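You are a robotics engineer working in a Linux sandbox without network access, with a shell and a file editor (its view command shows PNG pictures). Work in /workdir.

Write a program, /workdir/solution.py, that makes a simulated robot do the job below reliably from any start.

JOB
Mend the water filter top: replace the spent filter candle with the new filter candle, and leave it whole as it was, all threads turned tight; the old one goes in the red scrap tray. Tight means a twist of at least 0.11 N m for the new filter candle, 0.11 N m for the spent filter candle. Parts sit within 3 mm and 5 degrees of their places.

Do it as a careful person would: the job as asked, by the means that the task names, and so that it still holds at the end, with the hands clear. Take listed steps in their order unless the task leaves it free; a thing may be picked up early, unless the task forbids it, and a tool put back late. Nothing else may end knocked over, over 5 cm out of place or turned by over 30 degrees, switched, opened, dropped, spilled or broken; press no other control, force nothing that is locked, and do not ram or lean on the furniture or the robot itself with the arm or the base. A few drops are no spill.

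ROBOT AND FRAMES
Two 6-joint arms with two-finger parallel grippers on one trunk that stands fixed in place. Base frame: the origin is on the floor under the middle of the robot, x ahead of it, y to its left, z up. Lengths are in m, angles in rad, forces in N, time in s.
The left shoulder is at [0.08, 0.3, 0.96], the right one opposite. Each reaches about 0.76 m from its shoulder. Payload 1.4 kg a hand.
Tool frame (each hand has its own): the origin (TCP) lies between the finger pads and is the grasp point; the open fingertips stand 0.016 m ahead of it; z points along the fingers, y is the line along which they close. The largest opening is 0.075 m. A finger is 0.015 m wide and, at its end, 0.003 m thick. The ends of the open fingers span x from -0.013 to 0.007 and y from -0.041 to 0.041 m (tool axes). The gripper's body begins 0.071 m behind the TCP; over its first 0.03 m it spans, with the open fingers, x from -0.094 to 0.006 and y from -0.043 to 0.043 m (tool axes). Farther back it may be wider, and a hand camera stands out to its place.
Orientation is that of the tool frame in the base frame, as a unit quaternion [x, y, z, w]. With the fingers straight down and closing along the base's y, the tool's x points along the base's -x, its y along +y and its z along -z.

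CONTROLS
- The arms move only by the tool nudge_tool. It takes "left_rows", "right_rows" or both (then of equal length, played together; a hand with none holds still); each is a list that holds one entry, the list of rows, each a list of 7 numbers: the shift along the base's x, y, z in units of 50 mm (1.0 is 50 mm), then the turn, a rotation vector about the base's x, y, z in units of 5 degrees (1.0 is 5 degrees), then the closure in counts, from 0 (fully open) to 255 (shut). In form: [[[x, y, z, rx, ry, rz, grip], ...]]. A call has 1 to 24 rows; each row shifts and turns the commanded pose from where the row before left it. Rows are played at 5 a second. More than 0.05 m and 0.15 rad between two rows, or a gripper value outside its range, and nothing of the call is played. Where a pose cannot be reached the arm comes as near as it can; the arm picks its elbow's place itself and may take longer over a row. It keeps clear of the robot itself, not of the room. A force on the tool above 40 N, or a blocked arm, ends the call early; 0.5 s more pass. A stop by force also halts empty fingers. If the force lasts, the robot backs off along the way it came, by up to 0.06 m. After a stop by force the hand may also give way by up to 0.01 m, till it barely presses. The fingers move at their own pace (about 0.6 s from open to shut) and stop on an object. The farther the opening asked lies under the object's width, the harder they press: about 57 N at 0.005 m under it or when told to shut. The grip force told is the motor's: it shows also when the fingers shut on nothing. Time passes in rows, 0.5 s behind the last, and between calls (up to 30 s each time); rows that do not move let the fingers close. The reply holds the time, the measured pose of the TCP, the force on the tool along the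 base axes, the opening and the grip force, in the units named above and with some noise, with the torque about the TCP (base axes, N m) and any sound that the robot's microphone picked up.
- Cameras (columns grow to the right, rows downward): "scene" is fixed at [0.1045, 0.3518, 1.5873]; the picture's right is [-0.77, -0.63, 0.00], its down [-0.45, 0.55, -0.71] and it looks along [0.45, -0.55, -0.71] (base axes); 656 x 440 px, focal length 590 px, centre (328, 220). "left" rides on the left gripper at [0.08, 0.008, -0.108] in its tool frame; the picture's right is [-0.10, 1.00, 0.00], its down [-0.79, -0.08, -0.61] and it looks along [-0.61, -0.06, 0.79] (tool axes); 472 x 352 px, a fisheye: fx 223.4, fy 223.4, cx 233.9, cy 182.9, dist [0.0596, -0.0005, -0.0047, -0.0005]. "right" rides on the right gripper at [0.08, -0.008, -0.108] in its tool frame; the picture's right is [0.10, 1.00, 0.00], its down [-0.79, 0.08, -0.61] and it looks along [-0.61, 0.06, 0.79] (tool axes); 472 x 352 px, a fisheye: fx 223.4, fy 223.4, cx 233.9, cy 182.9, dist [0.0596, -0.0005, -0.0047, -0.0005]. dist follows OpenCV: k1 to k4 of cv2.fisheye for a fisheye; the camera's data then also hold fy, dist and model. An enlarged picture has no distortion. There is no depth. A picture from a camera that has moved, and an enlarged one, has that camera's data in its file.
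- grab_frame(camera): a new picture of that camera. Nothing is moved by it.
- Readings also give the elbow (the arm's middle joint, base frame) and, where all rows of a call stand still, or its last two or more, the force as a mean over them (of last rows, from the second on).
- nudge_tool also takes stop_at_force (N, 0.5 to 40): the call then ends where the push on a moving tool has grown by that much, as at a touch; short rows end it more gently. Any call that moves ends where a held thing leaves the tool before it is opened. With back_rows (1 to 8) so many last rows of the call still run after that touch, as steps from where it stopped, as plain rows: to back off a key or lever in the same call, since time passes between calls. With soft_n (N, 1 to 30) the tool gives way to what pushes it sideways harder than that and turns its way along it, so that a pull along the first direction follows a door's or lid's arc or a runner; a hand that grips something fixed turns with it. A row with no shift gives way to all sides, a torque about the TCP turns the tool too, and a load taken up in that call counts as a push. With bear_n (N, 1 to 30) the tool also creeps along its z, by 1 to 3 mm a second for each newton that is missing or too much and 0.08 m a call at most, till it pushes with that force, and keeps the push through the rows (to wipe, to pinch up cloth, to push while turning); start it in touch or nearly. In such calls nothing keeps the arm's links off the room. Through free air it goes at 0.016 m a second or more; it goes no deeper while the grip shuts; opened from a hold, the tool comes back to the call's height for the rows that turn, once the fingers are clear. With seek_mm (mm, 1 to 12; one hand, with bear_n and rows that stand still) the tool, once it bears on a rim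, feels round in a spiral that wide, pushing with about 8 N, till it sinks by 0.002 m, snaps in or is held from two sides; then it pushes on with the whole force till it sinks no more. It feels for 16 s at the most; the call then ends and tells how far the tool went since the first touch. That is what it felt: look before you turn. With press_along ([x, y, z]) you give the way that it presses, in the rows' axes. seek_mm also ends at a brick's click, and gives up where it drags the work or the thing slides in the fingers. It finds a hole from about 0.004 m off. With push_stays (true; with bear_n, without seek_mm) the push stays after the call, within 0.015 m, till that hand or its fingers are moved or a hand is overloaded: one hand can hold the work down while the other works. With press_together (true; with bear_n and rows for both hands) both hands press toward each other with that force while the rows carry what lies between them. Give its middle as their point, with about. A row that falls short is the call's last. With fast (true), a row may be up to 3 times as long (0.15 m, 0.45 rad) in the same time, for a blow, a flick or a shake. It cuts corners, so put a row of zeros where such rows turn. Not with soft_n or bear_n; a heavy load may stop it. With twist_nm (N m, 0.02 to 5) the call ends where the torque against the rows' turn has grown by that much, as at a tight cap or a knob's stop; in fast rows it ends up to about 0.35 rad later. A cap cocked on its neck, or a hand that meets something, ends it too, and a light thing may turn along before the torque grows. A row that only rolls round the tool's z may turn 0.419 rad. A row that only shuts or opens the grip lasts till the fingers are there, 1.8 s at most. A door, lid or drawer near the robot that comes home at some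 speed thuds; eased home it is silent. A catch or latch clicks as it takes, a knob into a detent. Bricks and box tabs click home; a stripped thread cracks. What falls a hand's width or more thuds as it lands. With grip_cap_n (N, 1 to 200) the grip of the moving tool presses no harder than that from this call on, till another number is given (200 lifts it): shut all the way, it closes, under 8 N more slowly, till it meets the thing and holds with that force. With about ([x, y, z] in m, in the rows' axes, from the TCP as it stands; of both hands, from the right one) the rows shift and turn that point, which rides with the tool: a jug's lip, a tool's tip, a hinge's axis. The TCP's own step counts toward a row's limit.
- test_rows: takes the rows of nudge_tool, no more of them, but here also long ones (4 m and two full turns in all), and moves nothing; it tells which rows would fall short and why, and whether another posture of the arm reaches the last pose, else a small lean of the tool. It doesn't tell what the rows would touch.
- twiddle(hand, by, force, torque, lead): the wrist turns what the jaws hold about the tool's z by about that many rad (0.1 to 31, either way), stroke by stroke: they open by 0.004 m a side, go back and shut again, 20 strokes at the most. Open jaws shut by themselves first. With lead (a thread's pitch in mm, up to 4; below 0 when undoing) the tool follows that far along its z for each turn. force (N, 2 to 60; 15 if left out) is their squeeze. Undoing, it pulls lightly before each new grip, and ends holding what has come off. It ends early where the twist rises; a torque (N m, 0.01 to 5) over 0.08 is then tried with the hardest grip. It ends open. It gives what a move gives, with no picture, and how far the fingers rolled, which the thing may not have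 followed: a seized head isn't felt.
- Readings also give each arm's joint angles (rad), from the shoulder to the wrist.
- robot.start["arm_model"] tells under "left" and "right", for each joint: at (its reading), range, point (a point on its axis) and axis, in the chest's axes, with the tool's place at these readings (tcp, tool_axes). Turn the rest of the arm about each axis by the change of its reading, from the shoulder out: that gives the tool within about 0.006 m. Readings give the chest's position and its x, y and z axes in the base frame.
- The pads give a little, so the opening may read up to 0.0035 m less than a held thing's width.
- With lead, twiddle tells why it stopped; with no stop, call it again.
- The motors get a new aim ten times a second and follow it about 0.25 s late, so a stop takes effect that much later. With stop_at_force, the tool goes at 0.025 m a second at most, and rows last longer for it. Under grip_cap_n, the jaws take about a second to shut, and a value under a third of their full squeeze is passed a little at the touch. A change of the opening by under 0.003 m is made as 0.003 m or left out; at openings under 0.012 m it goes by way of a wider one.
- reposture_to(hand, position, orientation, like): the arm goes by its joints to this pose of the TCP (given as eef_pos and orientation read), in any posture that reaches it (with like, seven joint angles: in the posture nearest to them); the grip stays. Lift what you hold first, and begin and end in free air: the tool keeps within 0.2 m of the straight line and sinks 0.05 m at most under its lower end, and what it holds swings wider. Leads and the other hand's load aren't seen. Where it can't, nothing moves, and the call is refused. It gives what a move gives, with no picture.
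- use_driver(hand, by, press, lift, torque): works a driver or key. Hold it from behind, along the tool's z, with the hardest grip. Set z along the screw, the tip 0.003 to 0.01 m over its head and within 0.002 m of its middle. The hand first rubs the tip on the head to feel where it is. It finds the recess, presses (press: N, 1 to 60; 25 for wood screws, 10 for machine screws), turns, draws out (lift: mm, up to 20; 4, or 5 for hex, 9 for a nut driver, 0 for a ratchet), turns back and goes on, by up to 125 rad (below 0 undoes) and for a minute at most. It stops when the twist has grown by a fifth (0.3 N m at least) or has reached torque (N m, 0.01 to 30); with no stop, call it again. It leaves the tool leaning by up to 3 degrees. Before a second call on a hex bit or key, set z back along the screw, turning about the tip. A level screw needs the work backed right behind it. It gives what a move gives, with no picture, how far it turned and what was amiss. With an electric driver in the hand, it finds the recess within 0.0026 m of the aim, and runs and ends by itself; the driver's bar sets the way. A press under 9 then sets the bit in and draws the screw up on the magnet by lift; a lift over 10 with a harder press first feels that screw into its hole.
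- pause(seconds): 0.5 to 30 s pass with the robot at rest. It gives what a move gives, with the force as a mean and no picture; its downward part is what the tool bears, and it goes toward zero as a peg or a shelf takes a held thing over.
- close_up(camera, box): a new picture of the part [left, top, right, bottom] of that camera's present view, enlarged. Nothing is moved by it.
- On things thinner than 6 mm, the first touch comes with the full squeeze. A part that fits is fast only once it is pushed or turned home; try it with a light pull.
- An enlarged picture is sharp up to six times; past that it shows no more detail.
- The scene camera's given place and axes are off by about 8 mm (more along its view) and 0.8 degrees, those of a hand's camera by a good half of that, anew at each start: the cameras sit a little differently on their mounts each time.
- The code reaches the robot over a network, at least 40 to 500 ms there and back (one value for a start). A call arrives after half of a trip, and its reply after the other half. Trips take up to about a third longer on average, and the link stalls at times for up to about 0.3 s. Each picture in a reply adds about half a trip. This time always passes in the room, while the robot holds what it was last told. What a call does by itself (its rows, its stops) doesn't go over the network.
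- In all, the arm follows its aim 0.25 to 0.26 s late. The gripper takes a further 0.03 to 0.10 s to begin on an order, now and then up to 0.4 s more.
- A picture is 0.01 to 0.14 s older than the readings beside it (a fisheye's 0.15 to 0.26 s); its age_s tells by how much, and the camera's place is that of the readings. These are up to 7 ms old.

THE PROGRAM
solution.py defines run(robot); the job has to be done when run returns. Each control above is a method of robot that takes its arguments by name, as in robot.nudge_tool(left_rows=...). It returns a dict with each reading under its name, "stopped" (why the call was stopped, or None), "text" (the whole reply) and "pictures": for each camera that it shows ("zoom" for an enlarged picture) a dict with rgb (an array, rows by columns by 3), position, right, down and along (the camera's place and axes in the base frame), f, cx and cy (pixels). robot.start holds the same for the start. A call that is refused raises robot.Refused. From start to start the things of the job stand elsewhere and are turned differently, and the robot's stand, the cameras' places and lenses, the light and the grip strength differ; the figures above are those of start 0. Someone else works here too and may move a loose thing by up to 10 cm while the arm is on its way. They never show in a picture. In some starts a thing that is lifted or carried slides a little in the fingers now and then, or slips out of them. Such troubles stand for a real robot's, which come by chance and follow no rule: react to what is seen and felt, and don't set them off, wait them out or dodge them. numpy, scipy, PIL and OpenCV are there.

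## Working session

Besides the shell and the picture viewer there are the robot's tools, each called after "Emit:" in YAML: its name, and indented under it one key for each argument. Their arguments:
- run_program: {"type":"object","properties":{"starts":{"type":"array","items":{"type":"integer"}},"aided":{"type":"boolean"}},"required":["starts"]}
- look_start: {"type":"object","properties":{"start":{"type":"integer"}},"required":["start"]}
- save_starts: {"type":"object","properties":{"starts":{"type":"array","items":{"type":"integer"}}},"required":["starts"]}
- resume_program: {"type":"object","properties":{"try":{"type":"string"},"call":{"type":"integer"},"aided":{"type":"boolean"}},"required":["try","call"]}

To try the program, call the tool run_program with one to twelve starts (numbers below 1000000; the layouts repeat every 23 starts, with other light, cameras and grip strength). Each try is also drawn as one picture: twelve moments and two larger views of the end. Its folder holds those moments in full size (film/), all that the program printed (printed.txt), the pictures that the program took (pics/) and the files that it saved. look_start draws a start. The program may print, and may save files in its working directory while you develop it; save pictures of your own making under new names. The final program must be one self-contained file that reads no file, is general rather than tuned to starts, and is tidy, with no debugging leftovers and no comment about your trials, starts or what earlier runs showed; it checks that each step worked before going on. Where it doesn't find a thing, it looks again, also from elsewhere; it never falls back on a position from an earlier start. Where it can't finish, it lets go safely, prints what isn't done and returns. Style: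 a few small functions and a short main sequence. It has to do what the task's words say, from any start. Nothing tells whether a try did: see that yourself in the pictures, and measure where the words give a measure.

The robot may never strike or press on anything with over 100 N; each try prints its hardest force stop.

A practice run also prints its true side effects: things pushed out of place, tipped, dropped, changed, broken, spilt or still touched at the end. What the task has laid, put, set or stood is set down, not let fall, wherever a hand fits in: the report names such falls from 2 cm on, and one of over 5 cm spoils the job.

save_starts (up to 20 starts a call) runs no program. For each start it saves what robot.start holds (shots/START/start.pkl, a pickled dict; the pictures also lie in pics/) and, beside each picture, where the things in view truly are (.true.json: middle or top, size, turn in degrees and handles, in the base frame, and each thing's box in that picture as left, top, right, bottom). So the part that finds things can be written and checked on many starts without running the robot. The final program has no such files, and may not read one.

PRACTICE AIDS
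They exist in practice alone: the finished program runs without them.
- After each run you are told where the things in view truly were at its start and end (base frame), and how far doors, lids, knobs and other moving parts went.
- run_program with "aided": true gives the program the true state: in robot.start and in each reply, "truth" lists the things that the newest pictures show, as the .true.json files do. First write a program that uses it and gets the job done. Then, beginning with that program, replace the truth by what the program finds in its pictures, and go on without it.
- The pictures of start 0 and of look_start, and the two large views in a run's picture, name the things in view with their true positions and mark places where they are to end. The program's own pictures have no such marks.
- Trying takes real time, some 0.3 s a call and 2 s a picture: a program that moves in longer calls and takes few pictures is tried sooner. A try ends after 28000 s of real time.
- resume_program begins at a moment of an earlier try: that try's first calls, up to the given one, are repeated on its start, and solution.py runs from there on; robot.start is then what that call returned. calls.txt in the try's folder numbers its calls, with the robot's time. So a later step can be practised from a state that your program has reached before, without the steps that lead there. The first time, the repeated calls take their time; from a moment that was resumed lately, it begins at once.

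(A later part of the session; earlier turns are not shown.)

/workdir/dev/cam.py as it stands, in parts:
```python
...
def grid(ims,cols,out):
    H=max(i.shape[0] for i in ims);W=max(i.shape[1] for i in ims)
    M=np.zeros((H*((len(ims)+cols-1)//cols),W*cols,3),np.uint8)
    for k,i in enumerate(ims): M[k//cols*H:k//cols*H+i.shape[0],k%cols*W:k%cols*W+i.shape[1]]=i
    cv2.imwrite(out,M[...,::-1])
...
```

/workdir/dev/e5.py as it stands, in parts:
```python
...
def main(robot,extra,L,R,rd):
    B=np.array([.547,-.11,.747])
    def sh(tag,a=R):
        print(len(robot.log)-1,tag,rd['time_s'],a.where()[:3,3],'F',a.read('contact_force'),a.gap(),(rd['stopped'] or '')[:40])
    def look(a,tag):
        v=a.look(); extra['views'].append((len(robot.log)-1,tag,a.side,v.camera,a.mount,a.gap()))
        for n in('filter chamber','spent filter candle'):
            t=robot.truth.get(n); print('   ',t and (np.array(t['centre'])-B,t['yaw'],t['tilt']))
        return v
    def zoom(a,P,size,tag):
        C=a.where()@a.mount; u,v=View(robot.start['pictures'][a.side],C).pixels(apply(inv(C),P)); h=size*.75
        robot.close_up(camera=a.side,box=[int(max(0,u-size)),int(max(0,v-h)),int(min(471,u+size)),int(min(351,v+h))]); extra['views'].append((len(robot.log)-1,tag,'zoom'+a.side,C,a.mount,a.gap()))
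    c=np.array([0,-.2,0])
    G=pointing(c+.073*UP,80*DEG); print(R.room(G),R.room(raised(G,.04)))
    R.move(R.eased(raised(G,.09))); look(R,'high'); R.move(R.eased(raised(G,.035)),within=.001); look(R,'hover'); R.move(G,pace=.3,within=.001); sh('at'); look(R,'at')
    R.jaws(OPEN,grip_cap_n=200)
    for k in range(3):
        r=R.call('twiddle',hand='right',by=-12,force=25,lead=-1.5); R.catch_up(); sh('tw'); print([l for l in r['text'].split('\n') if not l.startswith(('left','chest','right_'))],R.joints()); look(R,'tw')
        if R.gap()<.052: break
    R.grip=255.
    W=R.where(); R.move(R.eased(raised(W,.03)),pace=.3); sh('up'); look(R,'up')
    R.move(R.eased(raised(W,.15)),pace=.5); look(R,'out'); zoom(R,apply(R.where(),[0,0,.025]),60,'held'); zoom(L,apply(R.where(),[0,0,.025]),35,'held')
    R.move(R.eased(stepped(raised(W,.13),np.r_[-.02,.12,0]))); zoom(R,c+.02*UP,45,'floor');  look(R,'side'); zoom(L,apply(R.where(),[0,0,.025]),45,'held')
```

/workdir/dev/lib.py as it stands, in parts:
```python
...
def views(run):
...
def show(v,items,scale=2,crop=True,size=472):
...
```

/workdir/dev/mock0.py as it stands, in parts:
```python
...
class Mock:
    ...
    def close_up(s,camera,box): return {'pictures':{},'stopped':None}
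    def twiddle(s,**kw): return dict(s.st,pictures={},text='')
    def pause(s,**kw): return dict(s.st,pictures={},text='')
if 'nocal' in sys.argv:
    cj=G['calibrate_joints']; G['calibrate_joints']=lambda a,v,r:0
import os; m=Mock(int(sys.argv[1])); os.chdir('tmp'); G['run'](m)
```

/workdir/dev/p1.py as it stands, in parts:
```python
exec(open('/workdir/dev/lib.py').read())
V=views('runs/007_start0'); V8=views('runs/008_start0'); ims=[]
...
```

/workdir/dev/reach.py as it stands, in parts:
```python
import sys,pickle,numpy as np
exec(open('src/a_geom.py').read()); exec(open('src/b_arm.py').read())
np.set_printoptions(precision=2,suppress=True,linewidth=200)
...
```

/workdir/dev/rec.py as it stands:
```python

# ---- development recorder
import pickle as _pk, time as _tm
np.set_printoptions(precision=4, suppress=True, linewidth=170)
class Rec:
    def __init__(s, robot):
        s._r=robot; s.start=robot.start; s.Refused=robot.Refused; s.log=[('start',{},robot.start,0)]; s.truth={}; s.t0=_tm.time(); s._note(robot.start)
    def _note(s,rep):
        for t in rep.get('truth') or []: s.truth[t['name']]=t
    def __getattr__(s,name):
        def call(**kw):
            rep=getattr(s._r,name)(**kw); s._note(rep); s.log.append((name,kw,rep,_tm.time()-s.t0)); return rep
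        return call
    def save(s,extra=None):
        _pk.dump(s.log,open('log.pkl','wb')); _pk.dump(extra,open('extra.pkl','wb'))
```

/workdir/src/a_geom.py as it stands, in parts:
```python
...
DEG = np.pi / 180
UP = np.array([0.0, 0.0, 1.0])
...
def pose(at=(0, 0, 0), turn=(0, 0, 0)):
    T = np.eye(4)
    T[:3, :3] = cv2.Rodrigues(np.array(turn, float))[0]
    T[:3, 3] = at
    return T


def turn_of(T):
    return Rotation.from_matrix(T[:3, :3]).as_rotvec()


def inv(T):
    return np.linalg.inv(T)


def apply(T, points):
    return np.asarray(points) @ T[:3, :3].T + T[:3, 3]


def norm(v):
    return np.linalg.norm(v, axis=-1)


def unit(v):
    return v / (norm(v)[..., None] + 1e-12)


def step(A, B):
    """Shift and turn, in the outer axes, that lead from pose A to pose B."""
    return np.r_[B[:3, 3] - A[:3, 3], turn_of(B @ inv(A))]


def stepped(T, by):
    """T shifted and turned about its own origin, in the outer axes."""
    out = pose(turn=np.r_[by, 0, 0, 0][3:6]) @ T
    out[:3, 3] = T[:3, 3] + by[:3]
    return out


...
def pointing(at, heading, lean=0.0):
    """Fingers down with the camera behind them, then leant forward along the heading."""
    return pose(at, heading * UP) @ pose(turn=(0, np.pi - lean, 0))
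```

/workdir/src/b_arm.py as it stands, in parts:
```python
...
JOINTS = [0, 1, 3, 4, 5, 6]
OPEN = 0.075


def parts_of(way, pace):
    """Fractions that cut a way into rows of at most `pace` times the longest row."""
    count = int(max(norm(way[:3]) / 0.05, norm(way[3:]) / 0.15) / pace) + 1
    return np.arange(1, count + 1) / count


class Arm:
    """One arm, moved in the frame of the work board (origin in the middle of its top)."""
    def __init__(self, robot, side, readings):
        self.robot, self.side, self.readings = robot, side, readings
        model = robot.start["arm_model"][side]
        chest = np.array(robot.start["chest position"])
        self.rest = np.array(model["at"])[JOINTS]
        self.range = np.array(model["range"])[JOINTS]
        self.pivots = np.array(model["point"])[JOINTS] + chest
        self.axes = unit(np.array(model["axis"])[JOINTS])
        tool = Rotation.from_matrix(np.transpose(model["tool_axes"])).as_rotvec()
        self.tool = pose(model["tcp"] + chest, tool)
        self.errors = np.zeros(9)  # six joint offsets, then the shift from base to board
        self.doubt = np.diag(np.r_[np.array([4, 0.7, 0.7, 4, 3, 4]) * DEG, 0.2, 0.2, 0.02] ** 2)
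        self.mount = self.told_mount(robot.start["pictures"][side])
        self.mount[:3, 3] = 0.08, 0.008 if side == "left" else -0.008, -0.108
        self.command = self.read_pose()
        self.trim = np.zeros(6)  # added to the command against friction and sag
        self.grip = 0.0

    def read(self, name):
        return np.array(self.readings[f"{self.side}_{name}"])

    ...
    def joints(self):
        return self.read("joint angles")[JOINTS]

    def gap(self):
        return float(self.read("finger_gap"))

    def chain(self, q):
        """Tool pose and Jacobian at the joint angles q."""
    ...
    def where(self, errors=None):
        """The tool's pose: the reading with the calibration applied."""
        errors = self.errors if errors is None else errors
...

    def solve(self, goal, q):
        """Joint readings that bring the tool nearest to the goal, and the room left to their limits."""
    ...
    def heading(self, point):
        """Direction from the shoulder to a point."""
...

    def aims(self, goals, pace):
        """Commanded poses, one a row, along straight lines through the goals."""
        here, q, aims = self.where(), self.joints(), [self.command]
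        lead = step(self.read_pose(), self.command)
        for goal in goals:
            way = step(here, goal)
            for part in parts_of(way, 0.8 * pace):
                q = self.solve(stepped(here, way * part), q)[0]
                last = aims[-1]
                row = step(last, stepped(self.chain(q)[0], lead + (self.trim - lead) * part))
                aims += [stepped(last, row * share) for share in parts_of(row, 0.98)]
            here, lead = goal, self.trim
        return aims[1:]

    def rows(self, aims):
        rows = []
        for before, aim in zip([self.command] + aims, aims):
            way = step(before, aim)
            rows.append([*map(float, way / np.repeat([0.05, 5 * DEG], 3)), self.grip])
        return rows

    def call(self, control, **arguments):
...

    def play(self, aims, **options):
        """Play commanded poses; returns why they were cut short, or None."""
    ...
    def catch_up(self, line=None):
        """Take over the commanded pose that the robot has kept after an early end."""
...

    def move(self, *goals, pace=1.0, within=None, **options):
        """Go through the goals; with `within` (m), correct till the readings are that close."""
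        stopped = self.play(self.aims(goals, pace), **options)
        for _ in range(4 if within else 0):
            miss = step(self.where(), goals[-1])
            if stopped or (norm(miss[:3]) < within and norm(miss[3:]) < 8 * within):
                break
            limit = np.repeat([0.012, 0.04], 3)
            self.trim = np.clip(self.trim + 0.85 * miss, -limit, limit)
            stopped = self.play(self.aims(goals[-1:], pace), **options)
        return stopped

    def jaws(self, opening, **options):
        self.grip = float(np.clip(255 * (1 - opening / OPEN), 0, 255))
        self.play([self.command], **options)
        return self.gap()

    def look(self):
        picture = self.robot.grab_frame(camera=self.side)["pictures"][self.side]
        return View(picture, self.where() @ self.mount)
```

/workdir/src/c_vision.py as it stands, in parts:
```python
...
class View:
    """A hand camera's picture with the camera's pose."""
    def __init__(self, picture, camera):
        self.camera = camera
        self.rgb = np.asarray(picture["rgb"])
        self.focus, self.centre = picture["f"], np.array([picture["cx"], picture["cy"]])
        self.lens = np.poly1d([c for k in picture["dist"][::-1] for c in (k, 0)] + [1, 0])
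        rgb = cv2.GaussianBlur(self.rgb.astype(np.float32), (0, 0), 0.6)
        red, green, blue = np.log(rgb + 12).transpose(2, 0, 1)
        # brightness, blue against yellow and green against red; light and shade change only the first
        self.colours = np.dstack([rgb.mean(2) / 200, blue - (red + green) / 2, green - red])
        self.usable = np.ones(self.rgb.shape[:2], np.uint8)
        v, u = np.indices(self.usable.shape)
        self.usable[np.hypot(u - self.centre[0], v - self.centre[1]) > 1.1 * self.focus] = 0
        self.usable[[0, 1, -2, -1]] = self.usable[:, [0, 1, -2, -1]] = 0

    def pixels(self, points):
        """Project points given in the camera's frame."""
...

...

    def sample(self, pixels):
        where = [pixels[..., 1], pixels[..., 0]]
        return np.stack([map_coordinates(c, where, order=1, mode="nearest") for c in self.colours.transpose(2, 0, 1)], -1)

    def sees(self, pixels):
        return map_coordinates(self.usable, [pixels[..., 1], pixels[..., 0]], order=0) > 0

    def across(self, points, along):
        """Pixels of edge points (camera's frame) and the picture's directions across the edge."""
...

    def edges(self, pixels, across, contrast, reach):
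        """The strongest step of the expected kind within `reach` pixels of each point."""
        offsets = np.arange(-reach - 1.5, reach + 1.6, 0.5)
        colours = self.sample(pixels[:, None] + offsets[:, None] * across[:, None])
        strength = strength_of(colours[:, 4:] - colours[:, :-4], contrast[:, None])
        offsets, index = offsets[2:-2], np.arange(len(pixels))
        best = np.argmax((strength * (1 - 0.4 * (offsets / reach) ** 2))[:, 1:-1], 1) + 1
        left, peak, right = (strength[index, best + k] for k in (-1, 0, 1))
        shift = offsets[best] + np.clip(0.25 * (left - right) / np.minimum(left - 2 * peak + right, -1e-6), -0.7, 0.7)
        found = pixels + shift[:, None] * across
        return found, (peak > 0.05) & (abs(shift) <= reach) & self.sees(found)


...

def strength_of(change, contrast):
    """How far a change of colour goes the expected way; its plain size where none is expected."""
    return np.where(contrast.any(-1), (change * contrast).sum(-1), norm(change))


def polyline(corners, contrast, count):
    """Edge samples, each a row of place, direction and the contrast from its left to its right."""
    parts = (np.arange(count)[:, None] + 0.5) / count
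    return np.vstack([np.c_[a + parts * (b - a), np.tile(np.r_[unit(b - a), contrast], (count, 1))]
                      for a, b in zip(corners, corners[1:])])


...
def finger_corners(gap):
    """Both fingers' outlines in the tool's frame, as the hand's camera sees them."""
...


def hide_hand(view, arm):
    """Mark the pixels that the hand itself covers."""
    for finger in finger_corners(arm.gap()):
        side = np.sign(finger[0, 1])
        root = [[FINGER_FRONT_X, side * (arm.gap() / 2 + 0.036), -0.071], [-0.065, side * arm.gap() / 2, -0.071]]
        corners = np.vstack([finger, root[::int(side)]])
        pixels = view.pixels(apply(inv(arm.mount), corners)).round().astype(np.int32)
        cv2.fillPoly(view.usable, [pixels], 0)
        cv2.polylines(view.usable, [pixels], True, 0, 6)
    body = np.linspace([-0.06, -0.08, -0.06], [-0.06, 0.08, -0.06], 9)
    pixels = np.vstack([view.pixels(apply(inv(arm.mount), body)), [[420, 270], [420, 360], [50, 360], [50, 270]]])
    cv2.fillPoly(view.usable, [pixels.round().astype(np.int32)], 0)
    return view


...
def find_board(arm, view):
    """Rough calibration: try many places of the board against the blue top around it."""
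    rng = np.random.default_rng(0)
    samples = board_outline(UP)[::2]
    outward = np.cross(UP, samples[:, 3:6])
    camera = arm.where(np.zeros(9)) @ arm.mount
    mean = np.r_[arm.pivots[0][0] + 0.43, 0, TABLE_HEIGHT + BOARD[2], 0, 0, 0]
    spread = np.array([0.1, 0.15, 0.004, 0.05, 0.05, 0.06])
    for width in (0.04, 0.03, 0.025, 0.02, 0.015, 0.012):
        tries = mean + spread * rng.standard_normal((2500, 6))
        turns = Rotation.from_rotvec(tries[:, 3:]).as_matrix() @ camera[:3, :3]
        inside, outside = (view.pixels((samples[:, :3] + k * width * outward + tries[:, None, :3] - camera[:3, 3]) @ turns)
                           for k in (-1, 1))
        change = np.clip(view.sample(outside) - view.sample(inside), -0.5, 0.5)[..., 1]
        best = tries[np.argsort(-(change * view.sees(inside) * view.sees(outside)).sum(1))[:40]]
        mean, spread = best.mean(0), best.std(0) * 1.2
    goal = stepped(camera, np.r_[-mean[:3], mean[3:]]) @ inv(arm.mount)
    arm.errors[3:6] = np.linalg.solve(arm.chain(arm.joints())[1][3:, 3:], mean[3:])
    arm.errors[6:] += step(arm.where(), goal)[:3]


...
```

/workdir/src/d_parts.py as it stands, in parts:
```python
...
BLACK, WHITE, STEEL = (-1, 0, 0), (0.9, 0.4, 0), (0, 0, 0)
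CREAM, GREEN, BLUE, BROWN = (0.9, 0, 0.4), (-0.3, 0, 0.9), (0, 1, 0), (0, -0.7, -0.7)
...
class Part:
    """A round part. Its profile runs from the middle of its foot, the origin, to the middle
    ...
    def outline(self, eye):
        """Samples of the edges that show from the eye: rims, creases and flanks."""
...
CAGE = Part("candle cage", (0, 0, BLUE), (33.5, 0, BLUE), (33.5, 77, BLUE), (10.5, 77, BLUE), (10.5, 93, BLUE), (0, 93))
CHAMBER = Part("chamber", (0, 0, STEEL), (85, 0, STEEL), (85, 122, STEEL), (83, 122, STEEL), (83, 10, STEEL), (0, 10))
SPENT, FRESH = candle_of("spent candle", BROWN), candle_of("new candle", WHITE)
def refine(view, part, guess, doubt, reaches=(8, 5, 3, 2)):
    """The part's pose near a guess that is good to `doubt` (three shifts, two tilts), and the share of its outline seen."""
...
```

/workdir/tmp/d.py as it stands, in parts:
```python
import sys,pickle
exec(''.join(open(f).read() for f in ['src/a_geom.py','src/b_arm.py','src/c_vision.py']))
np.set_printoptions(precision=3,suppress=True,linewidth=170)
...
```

View /workdir/tmp/a.png

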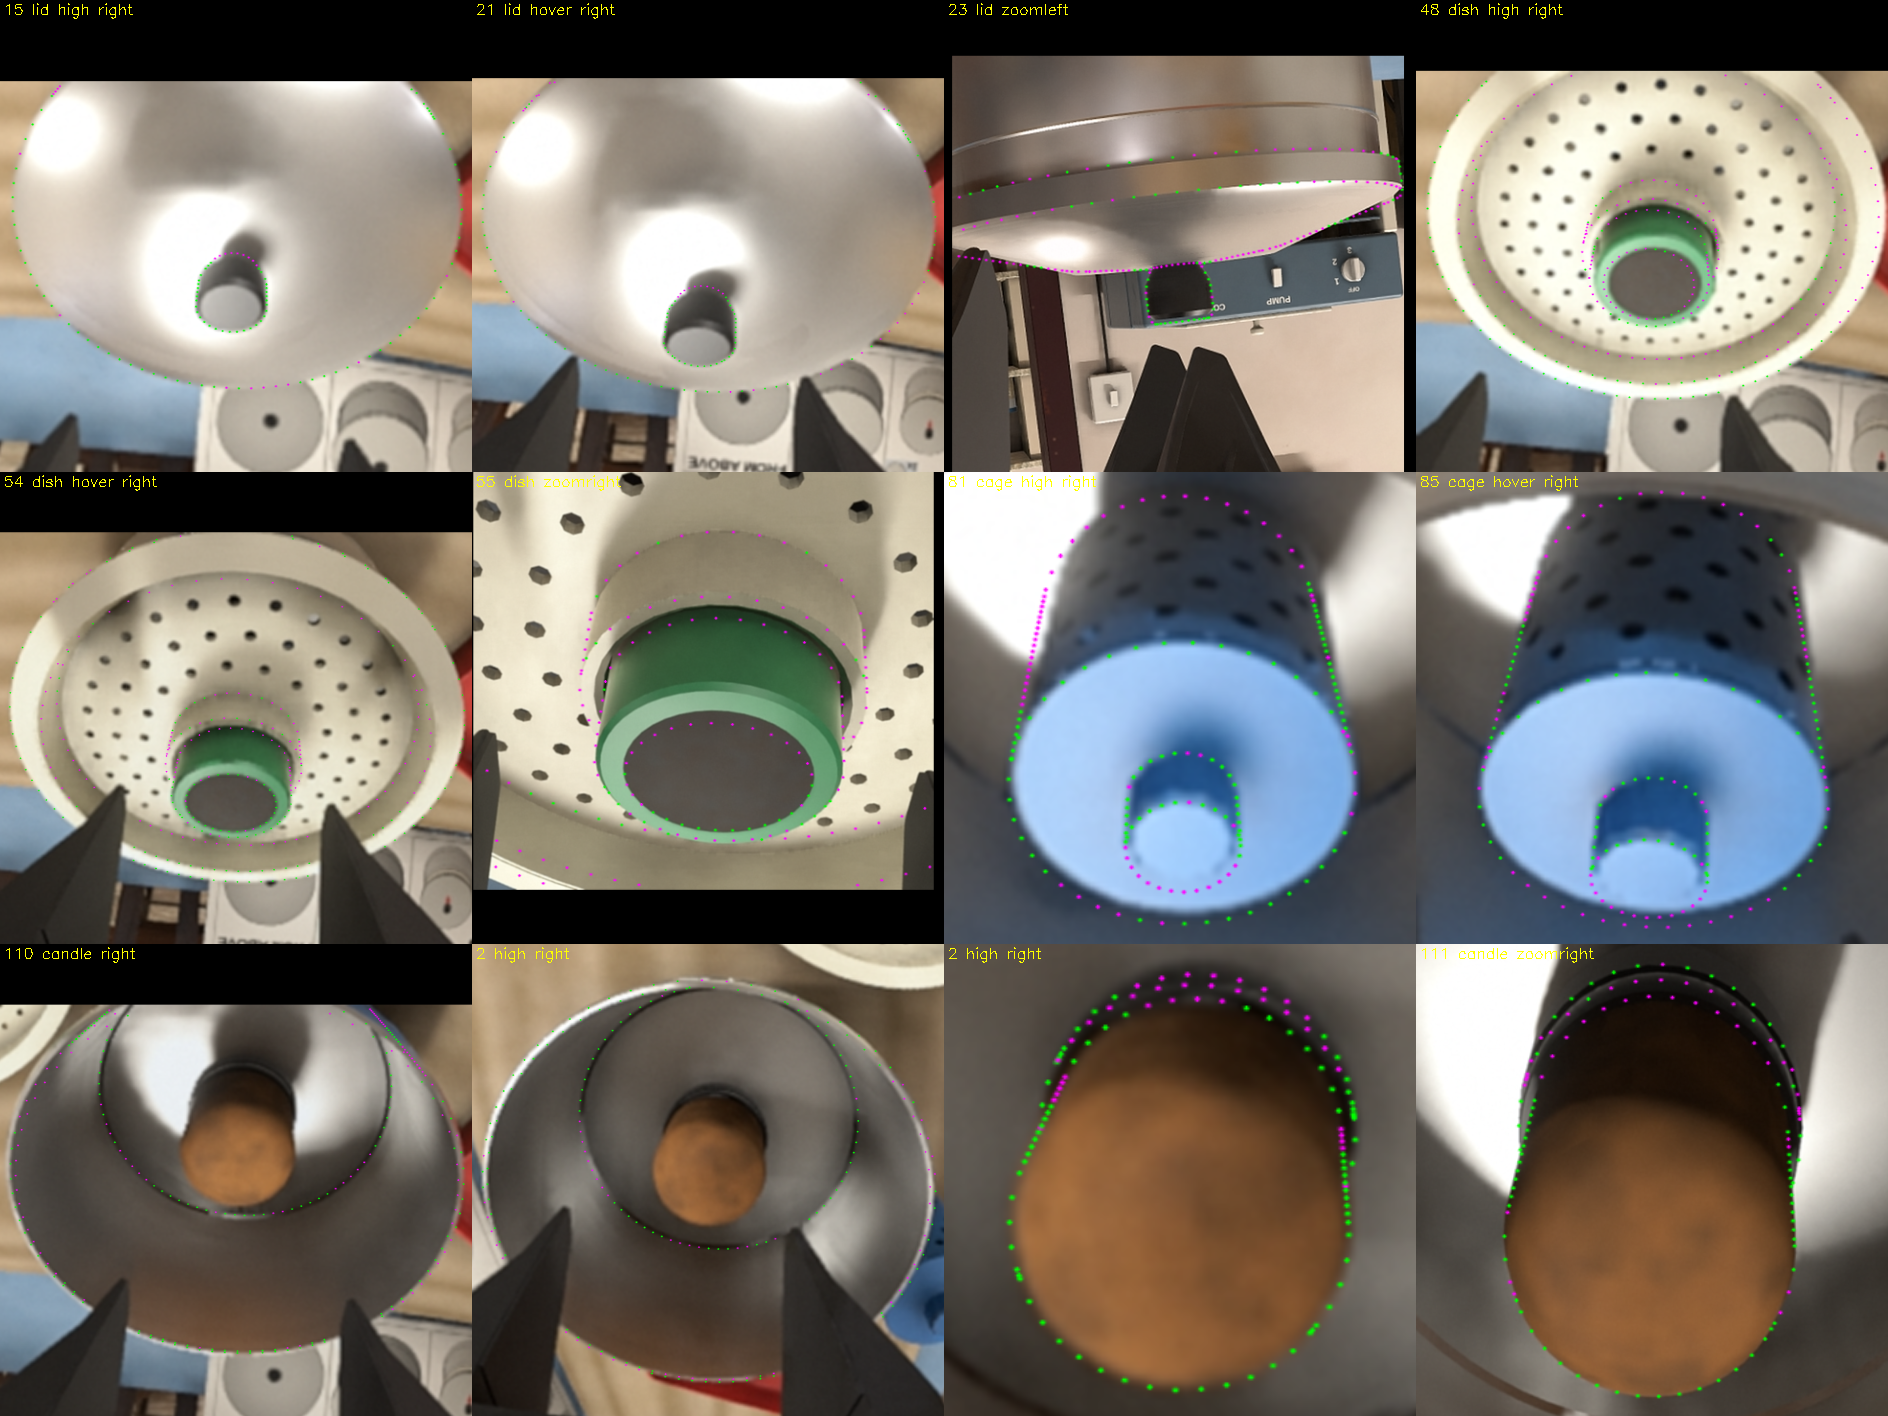

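```bash
cd /workdir; python3 - <<'E'
s=open('src/c_vision.py').read()
old=s[s.index("        rgb = cv2.GaussianBlur"):s.index("        self.usable = np.ones")]
s=s.replace(old,"""        self.smooth = cv2.GaussianBlur(self.rgb.astype(np.float32), (0, 0), 0.6)
""")
old=s[s.index("    def sample(self"):s.index("    def sees(self")]
s=s.replace(old,'''    def sample(self, pixels):
        flat = pixels.reshape(-1, pixels.shape[-2], 2).astype(np.float32)
        return cv2.remap(self.smooth, flat, None, cv2.INTER_LINEAR, None, cv2.BORDER_REPLICATE).reshape(*pixels.shape[:-1], 3)

''')
s=s.replace("""        strength = strength_of(colours[:, 4:] - colours[:, :-4], contrast[:, None])""","""        strength = strength_of(colours[:, 4:], colours[:, :-4], contrast[:, None])""")
old=s[s.index("def strength_of"):s.index("def polyline")]
s=s.replace(old,'''def tint(rgb):
    """Brightness, blue against yellow and green against red; light and shade change only the first."""
    logs = np.log(rgb + 12)
    return logs @ np.array([[0.15, -0.5, -1], [0.15, -0.5, 1], [0.15, 1, 0]], np.float32)


def strength_of(left, right, contrast):
    """The size of a step of colour, weighted by how well it agrees with the expected contrast."""
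    agreement = (unit(tint(left) - tint(right)) * contrast).sum(-1) + 0.3 * ~contrast.any(-1)
    return norm(left - right) / np.sqrt(60 * (left + right + 60).sum(-1)) * np.clip(0.35 + agreement, 0, 1)


''')
s=s.replace("the contrast from its left to its right","the contrast of its left to its right")
s=s.replace("""        change = np.clip(view.sample(outside) - view.sample(inside), -0.5, 0.5)[..., 1]""","""        change = np.clip(tint(view.sample(outside)) - tint(view.sample(inside)), -0.5, 0.5)[..., 1]""")
s=s.replace("peak > 0.05","peak > 0.025")
open('src/c_vision.py','w').write(s)
E
cat > dev/shape.py <<'E'
exec(open('/workdir/dev/lib.py').read())
def score(v,part,T):
    S=inv(v.camera)@T; s=part.outline(inv(S)[:3,3]); px,ac=v.across(apply(S,s[:,:3]),s[:,3:6]@S[:3,:3].T)
    k=3 if 'zoom' in v.tag else 1
    f,g=v.edges(px,ac,s[:,6:],3*k); se=v.sees(px)
    return (np.exp(-(norm(f-px)/(0.8*k))**2)*g)[se].mean()
def tune(make,p,items,fixed=(),passes=3):
    p=dict(p); Ts=[T for v,T in items]
    def ev(p,keep=False):
        part=make(**p); tot=0
        for i,(v,T0) in enumerate(items):
            T,s=refine(v,part,Ts[i],[.004,.004,.004,.02,.02],((8,5,3,2) if keep else (3,2)) if 'zoom' not in v.tag else ((25,15,8,5) if keep else (8,5)))
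            if keep: Ts[i]=T
            tot+=score(v,part,T)
        return tot/len(items)
    for st in [(-4,-2,2,4),(-2,-1,1,2),(-1,-.5,.5,1)][:passes]:
        ev(p,True); best=ev(p)
        for k in p:
            if k in fixed: continue
            b=p[k]
            for d in st:
                q=dict(p); q[k]=b+d; e=ev(q)
                if e>best+1e-3: best=e; p=q
        print('%.3f'%best,p)
    ev(p,True)
    for (v,T0),T in zip(items,Ts): print(v.tag,(T[:3,3]-T0[:3,3])*1000,turn_of(T@inv(T0))/DEG,'%.2f'%score(v,make(**p),T))
    return make(**p),Ts
E
cat > dev/p2.py <<'E'
exec(open('/workdir/dev/shape.py').read())
V=views('runs/007_start0'); V8=views('runs/008_start0'); ims=[]
c=np.array([0,-.2,0])
def go(make,p,items,fixed=(),show_=(0,)):
    part,Ts=tune(make,p,items,fixed)
    for k in show_: v=items[k][0]; ims.append(show(v,[(part,Ts[k])],3 if 'zoom' not in v.tag else 1))
dish=lambda ri,rf,zf,rc,zc,rg,rk,zt: Part('d',(0,0,CREAM),(77,0,CREAM),(81,17,CREAM),(87.5,17,CREAM),(87.5,20,CREAM),(ri,20,CREAM),(rf,zf,CREAM),(rc,zf,CREAM),(rc,zc,CREAM),(rg,zc,GREEN),(rg,zt-2,GREEN),(rg-1,zt,GREEN),(rk,zt,(-.3,0,0)),(0,zt))
go(dish,dict(ri=76,rf=71,zf=3,rc=26,zc=17,rg=22,rk=16.5,zt=35),[(V[i],pose(c+.105*UP)) for i in (48,54,55,56)]+[(V[77],pose((-.09,-.37,0)))],(),(1,2,3,4))
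cage=lambda r,h,k,t: Part('c',(0,0,BLUE),(r,0,BLUE),(r,h,BLUE),(k,h,BLUE),(k,t-1,BLUE),(k-1,t,BLUE),(0,t))
go(cage,dict(r=33.5,h=77,k=10.5,t=93),[(V[i],pose(c+.01*UP)) for i in (81,85,86)]+[(V[106],pose((-.13,-.125,0)))],('r',),(1,3))
lid=lambda s,m,b,k: Part('l',(0,0,STEEL),(93,0,STEEL),(93,s,STEEL),(45,m,STEEL),(10,b,BLACK),(k,b+8,BLACK),(k,48,BLACK),(k-2,50,BLACK),(0,50))
go(lid,dict(s=11,m=26,b=28,k=13),[(V[i],pose(c+.117*UP)) for i in (15,21,23)]+[(V[44],pose((-.08,-.56,-.012)))],(),(2,3))
grid(ims,4,'tmp/a.png')
E
time python3 dev/p2.py
```

```text
0.539 {'ri': 78, 'rf': 71, 'zf': 3, 'rc': 22, 'zc': 21, 'rg': 22, 'rk': 16.5, 'zt': 35}
0.575 {'ri': 78, 'rf': 71, 'zf': 2, 'rc': 22, 'zc': 22, 'rg': 22, 'rk': 16.5, 'zt': 35}
0.671 {'ri': 77, 'rf': 71, 'zf': 2, 'rc': 22, 'zc': 22, 'rg': 22, 'rk': 16.5, 'zt': 35}
48 dish high right [-3.119   9.2857  2.0024] [ 0.6992  0.8678 -0.0702] 0.77
54 dish hover right [-1.8011  3.0425  3.6117] [0.7793 0.3333 0.0003] 0.71
55 dish zoomright [-1.3519  4.2998  3.967 ] [ 0.9784 -0.1818 -0.0107] 0.61
56 dish zoomleft [-5.4335  5.3485  3.367 ] [-0.1708  0.7692 -0.0005] 0.51
77 dish parked right [-2.7249 -0.1052  4.3561] [ 0.5953  0.4099 -0.0005] 0.75
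0.685 {'r': 33.5, 'h': 77, 'k': 10.5, 't': 93}
0.695 {'r': 33.5, 'h': 78, 'k': 10.5, 't': 93}
0.697 {'r': 33.5, 'h': 77.5, 'k': 10.5, 't': 93}
81 cage high right [4.4188 8.8302 4.9783] [ 0.8502 -2.1003 -0.0007] 0.67
85 cage hover right [2.4821 4.0714 3.6162] [ 0.7505 -1.6778  0.0003] 0.66
86 cage zoomright [0.3721 4.6751 2.5387] [0.89   0.4218 0.    ] 0.73
106 cage parked right [-0.1935  0.1887  2.5369] [ 0.7927  0.8492 -0.0004] 0.71
0.744 {'s': 9, 'm': 26, 'b': 30, 'k': 13}
0.762 {'s': 9, 'm': 28, 'b': 30, 'k': 13}
0.775 {'s': 9.5, 'm': 28, 'b': 30, 'k': 13}
15 lid high right [3.2588 4.431  0.5195] [ 0.6945  0.3602 -0.0051] 0.77
21 lid hover right [2.3648 3.5003 1.5276] [ 0.7774  0.2934 -0.0045] 0.73
23 lid zoomleft [-0.1865 -7.5293  2.3379] [-0.6705  0.7181 -0.0113] 0.77
44 lid parked right [ 7.6215 -5.7917  7.3054] [-0.1397 -0.154   0.0013] 0.83
real	0m39.953s
user	0m39.831s
sys	0m0.308s
```

View /workdir/tmp/a.png

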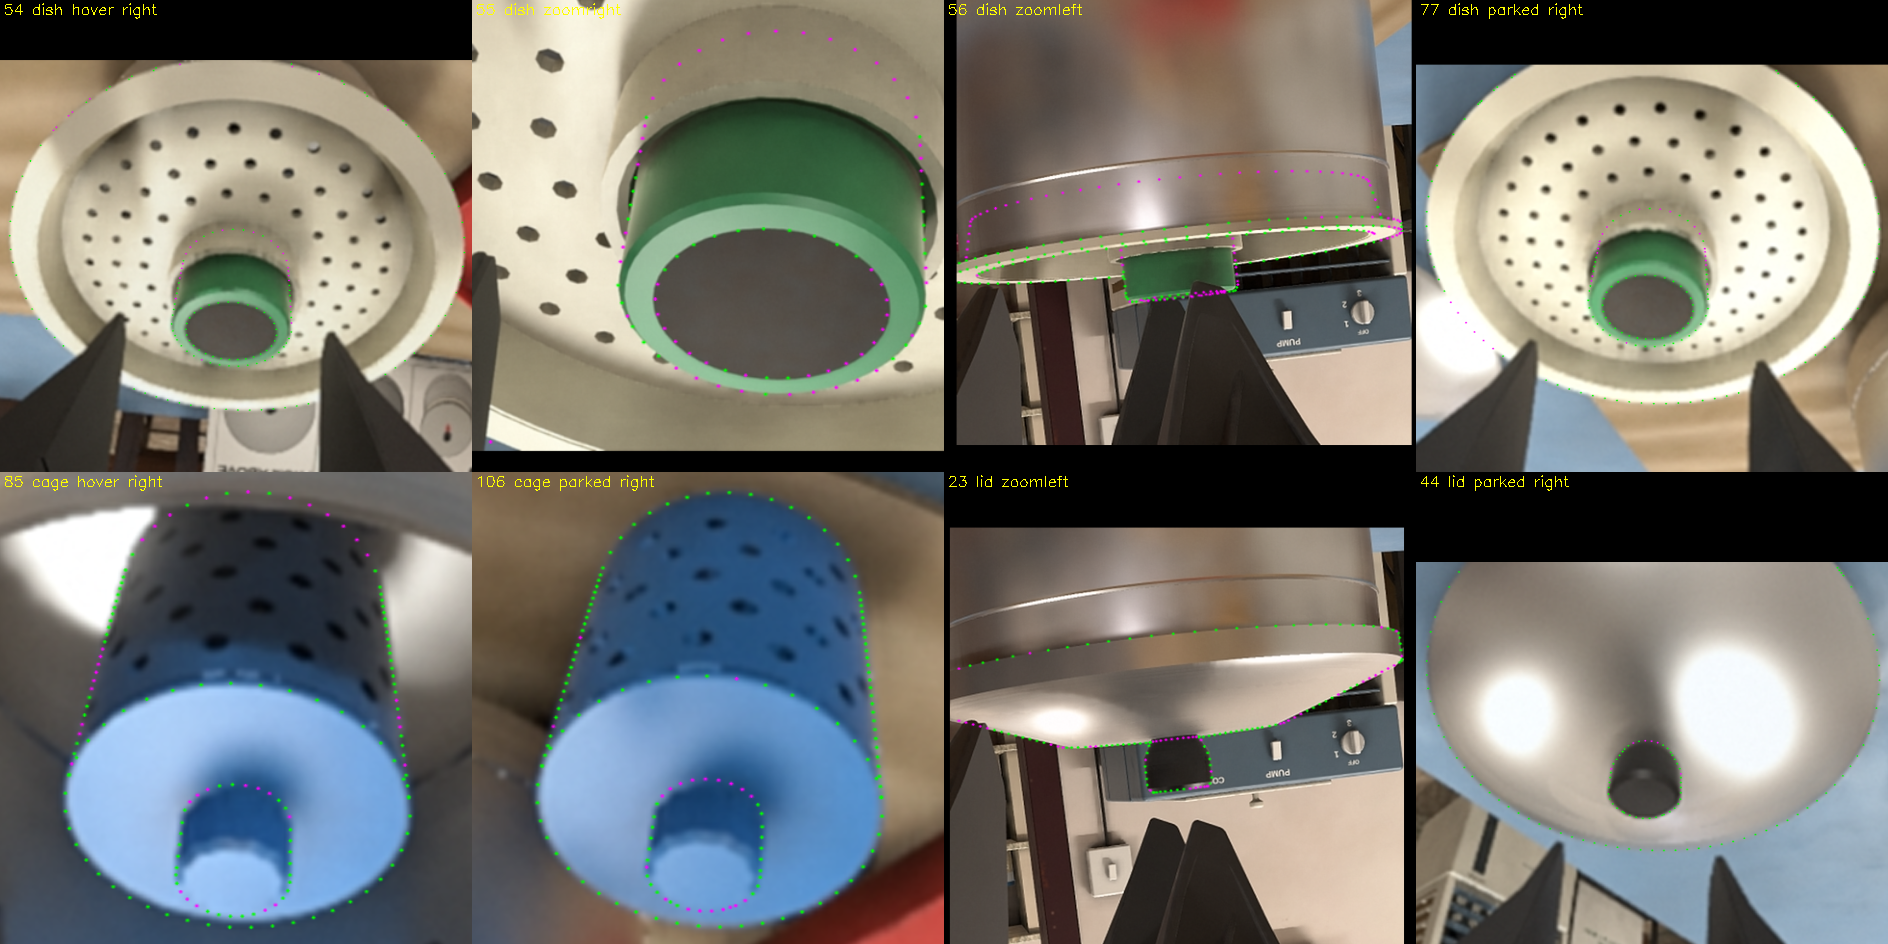

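```bash
cd /workdir; ls runs/002_start0/pics runs/003_start0/pics runs/004_start0/pics | grep -v json | tr '\n' ' '
```

```text
runs/002_start0/pics: 000_left.png 000_right.png 000_scene.png 001_zoom.png 002_zoom.png 003_zoom.png 004_zoom.png 005_zoom.png 006_zoom.png 007_zoom.png 008_zoom.png 009_zoom.png  runs/003_start0/pics: 000_left.png 000_right.png 000_scene.png 037_right.png  runs/004_start0/pics: 000_left.png 000_right.png 000_scene.png 004_right.png 009_right.png 013_right.png 018_right.png 022_right.png 027_right.png 032_right.png 036_right.png 041_right.png 047_right.png 052_right.png 057_right.png 
```

```bash
cd /workdir; python3 - <<'E'
s=open('src/b_arm.py').read()
s=s.replace("""OPEN = 0.075
""","""FRICTION = np.array([0.27, 0.85, 0.8, 0.5, 0.55, 0.4]) * DEG  # how far each joint trails its aim
OPEN = 0.075
""")
s=s.replace("""        self.trim = np.zeros(6)  # added to the command against friction and sag
""","""        self.target, self.way = self.joints(), np.zeros(6)  # where each joint should be, and which way it last ran
        self.sag, self.friction = np.zeros(6), FRICTION
""")
old=s[s.index("    def aims(self"):s.index("    def rows(self")]
s=s.replace(old,'''    def aims(self, goals, pace):
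        """Commanded poses, one a row, along straight lines through the goals."""
        here, aims = self.where(), [self.command]
        self.target = turned_at = self.joints()
        for goal in goals:
            way = step(here, goal)
            for part in parts_of(way, 0.8 * pace):
                self.target = self.solve(stepped(here, way * part), self.target)[0]
                runs = abs(self.target - turned_at) > 0.0012
                self.way = np.where(runs, np.sign(self.target - turned_at), self.way)
                turned_at = np.where(runs, self.target, turned_at)
                row = step(aims[-1], self.chain(self.target + self.sag + self.way * self.friction)[0])
                aims += [stepped(aims[-1], row * share) for share in parts_of(row, 0.98)]
            here = goal
        return aims[1:]

''')
old=s[s.index("    def move(self"):s.index("    def jaws(self")]
s=s.replace(old,'''    def push(self, *goals, pace=1.0, **options):
        """Go through the goals; the soft joints give way to whatever the hand meets."""
        return self.play(self.aims(goals, pace), **options)

    def move(self, *goals, pace=1.0, within=1.0):
        """Go through free air, learn what the joints trail by and correct till the readings are that close."""
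        for _ in range(5):
            stopped = self.push(*goals, pace=pace)
            if stopped:
                return stopped
            short = self.target - self.joints()
            self.sag = np.clip(self.sag + 0.6 * short, -3 * DEG, 3 * DEG)
            self.friction = np.clip(self.friction + 0.25 * short * self.way, FRICTION / 2, FRICTION * 2.5)
            goals = goals[-1:]
            if norm(step(self.where(), goals[0]) * [1, 1, 1, 0.1, 0.1, 0.1]) < within:
                break

''')
s=s.replace("""        return View(picture, self.where() @ self.mount)""","""        return hide_hand(View(picture, self.where() @ self.mount), self)""")
open('src/b_arm.py','w').write(s)
s=open('src/d_parts.py').read()
old=s[s.index("LID = "):s.index("CHAMBER = ")]
s=s.replace(old,'''LID = Part("lid", (0, 0, STEEL), (93, 0, STEEL), (93, 9.5, STEEL), (45, 28, STEEL), (10, 30, BLACK),
           (13, 38, BLACK), (13, 48, BLACK), (11, 50, BLACK), (0, 50))
DISH = Part("strainer dish", (0, 0, CREAM), (75, 0, CREAM), (80, 17, CREAM), (87.5, 17, CREAM), (87.5, 20, CREAM),
            (77, 20, CREAM), (71, 2, CREAM), (26, 2, CREAM), (26, 20, CREAM), (22, 22, GREEN), (22, 33, GREEN),
            (21, 35, GREEN), (16.5, 35, (-0.3, 0, 0)), (0, 35))
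CAGE = Part("candle cage", (0, 0, BLUE), (33.2, 0, BLUE), (33.2, 77.5, BLUE), (10.5, 77.5, BLUE), (10.5, 93, BLUE), (0, 93))
''')
open('src/d_parts.py','w').write(s)
E
cat > dev/e6.py <<'E'
def run(robot):
    old=_pk.load(open('/workdir/runs/007_start0/log.pkl','rb')); ex=_pk.load(open('/workdir/runs/007_start0/extra.pkl','rb'))
    robot=Rec(robot); extra={'views':[]}; rd={}
    for n,kw,r,t in old: rd.update(r)
    robot.start=old[0][2]; r0=dict(robot.start); L,R=[Arm(robot,h,r0) for h in ('left','right')]; r0.update(rd); rd=r0
    for a,e in zip((L,R),ex['errors']):
        a.errors=e; a.mount=[v[4] for v in ex['views'] if v[2]==a.side][-1]; a.catch_up()
    try: main(robot,extra,L,R,rd)
    finally: robot.save(extra)
def main(robot,extra,L,R,rd):
    B=np.array([.547,-.11,.747]); KP=np.array([80,80,80,10,10,10.])
    def sh(tag,a=R):
        e=a.target-a.joints(); W=np.linalg.solve(a.chain(a.joints())[1].T,KP*e); T=a.where()
        print(len(robot.log)-1,tag,rd['time_s'],(T[:3,3]*1000).round(1),'hd %.1f'%(np.arctan2(-T[0,1],T[1,1])/DEG),'e',(e/DEG).round(1),'W',W[:3].round(1),'%.2f'%W[5],'F',a.read('contact_force'),a.read('torque')[2],a.gap(),(rd['stopped'] or '')[:90],[l for l in rd['text'].split('\n') if 'sound' in l or 'heard' in l] or '')
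    def look(a,tag):
        v=a.look(); extra['views'].append((len(robot.log)-1,tag,a.side,v.camera,a.mount,a.gap()))
        print('      T',*[(((np.array(t['centre'])-B)*1000).round().tolist(),t['yaw'],t['tilt']) for t in (robot.truth.get(n) for n in('filter chamber','spent filter candle')) if t])
        return v
    def zoom(a,P,size,tag):
        C=a.where()@a.mount; u,v=View(robot.start['pictures'][a.side],C).pixels(apply(inv(C),P)); h=size*.75
        robot.close_up(camera=a.side,box=[int(max(0,u-size)),int(max(0,v-h)),int(min(471,u+size)),int(min(351,v+h))]); extra['views'].append((len(robot.log)-1,tag,'zoom'+a.side,C,a.mount,a.gap()))
    R.call('reposture_to',hand='right',position=list(map(float,R.read('eef_pos'))),orientation=list(map(float,R.read('orientation')))); R.command=pose(old[109][2]['right_eef_pos'],Rotation.from_quat(old[109][2]['right_orientation']).as_rotvec()); sh('sync'); print(rd['text'][-200:])
    C=pose((0,-.2,.0135)); h0=R.heading(C[:3,3]); D=[.003,.003,.003,.01,.01]
    def G(h,dz=0): return pointing(C[:3,3]+(.052+dz)*UP,h0+h*DEG,15*DEG)@pose((.002,0,-.008))
    def see(tag):
        nonlocal C
        v=look(R,tag); T,s=refine(v,SPENT,C,D); C=pose(T[:3,3]); print('      seen',(T[:3,3]*1000).round(1),(turn_of(T)/DEG).round(1),'%.2f'%s)
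    R.move(G(-90,.07),within=.002); sh('high'); see('high'); R.jaws(.064,grip_cap_n=25); R.move(G(-90,.03),within=.0015); sh('hover'); see('hover')
    R.move(G(-90),pace=.4,within=.0015); sh('at'); see('at'); R.jaws(0); sh('shut')
    for h in (-88,-86,-84,-82,-80,-77,-74,-70,-60):
        R.push(G(h),pace=.3); sh('turn%d'%h); look(R,'turn')
    h=-60
    for k in range(7):
        for h1 in ([0,90] if k==0 else [-30,30,90]):
            R.push(*[G(x) for x in np.linspace(h,h1,7)[1:]],pace=1.2); h=h1; sh('turn%d'%h); look(R,'turn')
        see('end'); z=R.where()[2,3]; R.push(G(90,.012),pace=.3); sh('pull'); look(R,'pull')
        t=[robot.truth[n]['centre'][2] for n in('filter chamber','spent filter candle')]
        if t[1]-t[0]>.003 and t[0]-B[2]<.0615: break
        R.push(G(90),pace=.3); sh('back')
        if k==6: break
        R.jaws(.064); R.move(*[G(x) for x in np.linspace(90,-90,19)[1:]],pace=1.2,within=.002); h=-90; sh('return'); see('ret'); R.jaws(0); sh('shut')
    R.push(G(90,.03),pace=.3); sh('pull'); look(R,'pull')
    R.move(G(60,.08),G(0,.13),pace=.6); look(R,'out'); zoom(R,apply(R.where(),[0,0,.025]),60,'held'); zoom(L,apply(R.where(),[0,0,.025]),35,'held')
    R.move(stepped(G(0,.13),np.r_[.0,.06,0])); zoom(R,np.array([0,-.2,.02]),45,'floor');  look(R,'side'); zoom(L,apply(R.where(),[0,0,.025]),45,'held')
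    R.move(G(0,.13))
E
cat > dev/mk.sh <<'E'
cd /workdir; cat src/a_geom.py src/b_arm.py src/c_vision.py src/d_parts.py dev/rec.py dev/$1.py > solution.py; python3 -m py_compile solution.py
E
bash dev/mk.sh e6; python3 - <<'E'
s=open('/workdir/dev/mock0.py').read()
s=s.replace("    def pause(","    def reposture_to(s,**kw): return dict(s.st,pictures={},text='')\n    def pause(")
s=s.replace("import os; m=Mock(int(sys.argv[1]));","import os; m=Mock(int(sys.argv[1]))\nif 'resume' in sys.argv:\n    for e in pickle.load(open('runs/007_start0/log.pkl','rb'))[:110]: m.st.update({k:v for k,v in e[2].items() if k not in('pictures','arm_model')})\n    [a.catch_up() for a in m.a.values()]; m.start['truth']=m.st.pop('truth')+[dict(name=n,centre=[.5,0,.8],yaw=0,tilt=0) for n in('filter chamber','spent filter candle')]\n").replace("\n os.chdir","\nos.chdir")
open('/workdir/dev/mock0.py','w').write(s)
E
python3 dev/mock0.py 0 resume | cut -c1-170 | (head -8; echo; tail -5)
```

```text
Traceback (most recent call last):
  File "/workdir/dev/mock0.py", line 36, in <module>
    os.chdir('tmp'); G['run'](m)
                     ~~~~~~~~^^^
  File "solution.py", line 534, in run
    try: main(robot,extra,L,R,rd)
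         ~~~~^^^^^^^^^^^^^^^^^^^^
  File "solution.py", line 548, in main
    R.call('reposture_to',hand='right',position=list(map(float,R.read('eef_pos'))),orientation=list(map(float,R.read('orientation')))); R.command=pose(old[109][2]['right_eef_pos'],Rotation.from_quat(old[109][2]['right_orientation']).as_rotvec()); sh('sync'); print(rd['text'][-200:])
                                                                                                                                                       ^^^
NameError: name 'old' is not defined. Did you mean: 'ord'?
```

```bash
cd /workdir; python3 - <<'E'
s=open('dev/e6.py').read()
s=s.replace("    R.call('reposture_to'","    R.catch_up(); R.call('reposture_to'").replace(" R.command=pose(old[109][2]['right_eef_pos'],Rotation.from_quat(old[109][2]['right_orientation']).as_rotvec());","")
s=s.replace("    R.catch_up(); R.call('reposture_to',hand='right',position=list(map(float,R.read('eef_pos'))),orientation=list(map(float,R.read('orientation'))));","""    R.catch_up()
    try: R.call('reposture_to',hand='right',position=list(map(float,R.read('eef_pos'))),orientation=list(map(float,R.read('orientation'))))
    except robot.Refused as e: print('refused',e)
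   """)
open('dev/e6.py','w').write(s)
E
bash dev/mk.sh e6; python3 dev/mock0.py 0 resume 2>&1| cut -c1-170 > tmp/o.txt; head -8 tmp/o.txt; tail -5 tmp/o.txt
```

```text
1 sync 111.9 [   3.7 -195.5  164.3] hd 1.1 e [  6.9 -51.8  48.9  16.3   1.   10.9] W [-1386.6    50.5  -402.4] -4.70 F [-5.6 -0.2 -0.7] 0.0 0.0746  

short right -0.0025453933091728925
short right -0.00233791192620869
short right -0.002447969834861745
short right -0.0023371076652270403
short right -0.002447253415899348
6 high 118.50000000000003 [  -1.3 -198.9  145.2] hd -90.0 e [ 0.2  0.6 -0.6  0.  -0.4 -0.3] W [25.   0.9  7.2] -0.34 F [-5.6 -0.2 -0.7] 0.0 0.075  
    return hide_hand(View(picture, self.where() @ self.mount), self)
  File "solution.py", line 375, in hide_hand
    corners = np.vstack([finger, root[::int(side)]])
                                 ~~~~^^^^^^^^^^^^^
ValueError: slice step cannot be zero
```

```bash
cd /workdir; python3 - <<'E'
s=open('src/c_vision.py').read()
s=s.replace("""    for finger in finger_corners(arm.gap()):
        side = np.sign(finger[0, 1])
""","""    for finger, side in zip(finger_corners(arm.gap()), (1, -1)):
""").replace("root[::int(side)]","root[::side]")
open('src/c_vision.py','w').write(s)
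s=open('dev/e6.py').read()
s=s.replace("R.move(G(-90,.07),within=.002)","R.move(G(0,.07),within=.002)").replace("R.move(G(-90,.03),within=.0015)","R.move(G(0,.03),within=.0015)")
s=s.replace("R.move(G(-90),pace=.4,within=.0015); sh('at')","R.move(G(0),pace=.4,within=.0015); sh('at0'); R.move(*[G(x) for x in np.linspace(0,-90,10)[1:]],within=.0015); sh('at')")
s=s.replace("R.move(G(60,.08),G(0,.13),pace=.6)","R.move(G(60,.05),G(30,.08),G(0,.13),pace=.6)")
open('dev/e6.py','w').write(s)
E
bash dev/mk.sh e6; python3 dev/mock0.py 0 resume 2>&1| cut -c1-130 > tmp/o.txt; grep -c short tmp/o.txt; grep -v '^   ' tmp/o.txt | head -12; tail -3 tmp/o.txt
```

```text
0
1 sync 111.9 [   3.7 -195.5  164.3] hd 1.1 e [  6.9 -51.8  48.9  16.3   1.   10.9] W [-1386.6    50.5  -402.4] -4.70 F [-5.6 -0.2 

6 high 115.89999999999999 [  -4.1 -202.6  145.2] hd -0.1 e [ 0.2  0.6 -0.6  0.4 -0.4 -0.3] W [14.  -0.   3.5] 0.07 F [-5.6 -0.2 -0
13 hover 120.69999999999997 [ -11.4 -198.1  108.8] hd 1.0 e [-0.2  0.6 -0.6  0.4  0.4  0.3] W [11.2 -0.7  1.6] -0.03 F [-5.6 -0.2 
19 at0 125.09999999999997 [ -16.6 -206.1   64.7] hd 0.4 e [ 0.2 -0.6 -0.6  0.4 -0.4  0.3] W [2.9 0.5 2.6] -0.03 F [-5.6 -0.2 -0.7]
24 at 132.4999999999999 [  -9.5 -198.6   69.7] hd -89.6 e [-0.2 -0.6  0.6 -0.4 -0.4 -0.3] W [-13.5  -0.9  -1.1] 0.27 F [-5.6 -0.2 
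26 shut 133.29999999999987 [  -9.5 -198.6   69.7] hd -89.6 e [-0.2 -0.6  0.6 -0.4 -0.4 -0.3] W [-13.5  -0.9  -1.1] 0.27 F [-5.6 -0
27 turn-88 134.29999999999984 [ -11.6 -206.2   75.7] hd -87.5 e [ 0.2  0.6 -0.6  0.4  0.4  0.3] W [12.8  0.7  1.1] -0.22 F [-5.6 -
29 turn-86 135.09999999999982 [  -9.8 -205.6   72.3] hd -85.2 e [-0.1 -0.2  0.2  0.4 -0.2  0.3] W [-4.7 -0.1 -0.1] 0.00 F [-5.6 -0
31 turn-84 135.8999999999998 [ -11.9 -206.3   75.7] hd -83.5 e [ 0.2  0.6 -0.6  0.4  0.4  0.3] W [12.6  0.7  1. ] -0.22 F [-5.6 -0
33 turn-82 136.6999999999998 [ -10.  -205.6   72.3] hd -81.2 e [-0.1 -0.2  0.2  0.4 -0.2  0.3] W [-4.6 -0.1 -0.1] 0.00 F [-5.6 -0.
35 turn-80 137.49999999999977 [ -12.2 -206.3   75.7] hd -79.5 e [ 0.2  0.6 -0.6  0.4  0.4  0.3] W [12.3  0.7  1. ] -0.22 F [-5.6 -
      T ([-47.0, 110.0, 53.0], 0, 0) ([-47.0, 110.0, 53.0], 0, 0)
      T ([-47.0, 110.0, 53.0], 0, 0) ([-47.0, 110.0, 53.0], 0, 0)
      T ([-47.0, 110.0, 53.0], 0, 0) ([-47.0, 110.0, 53.0], 0, 0)
```

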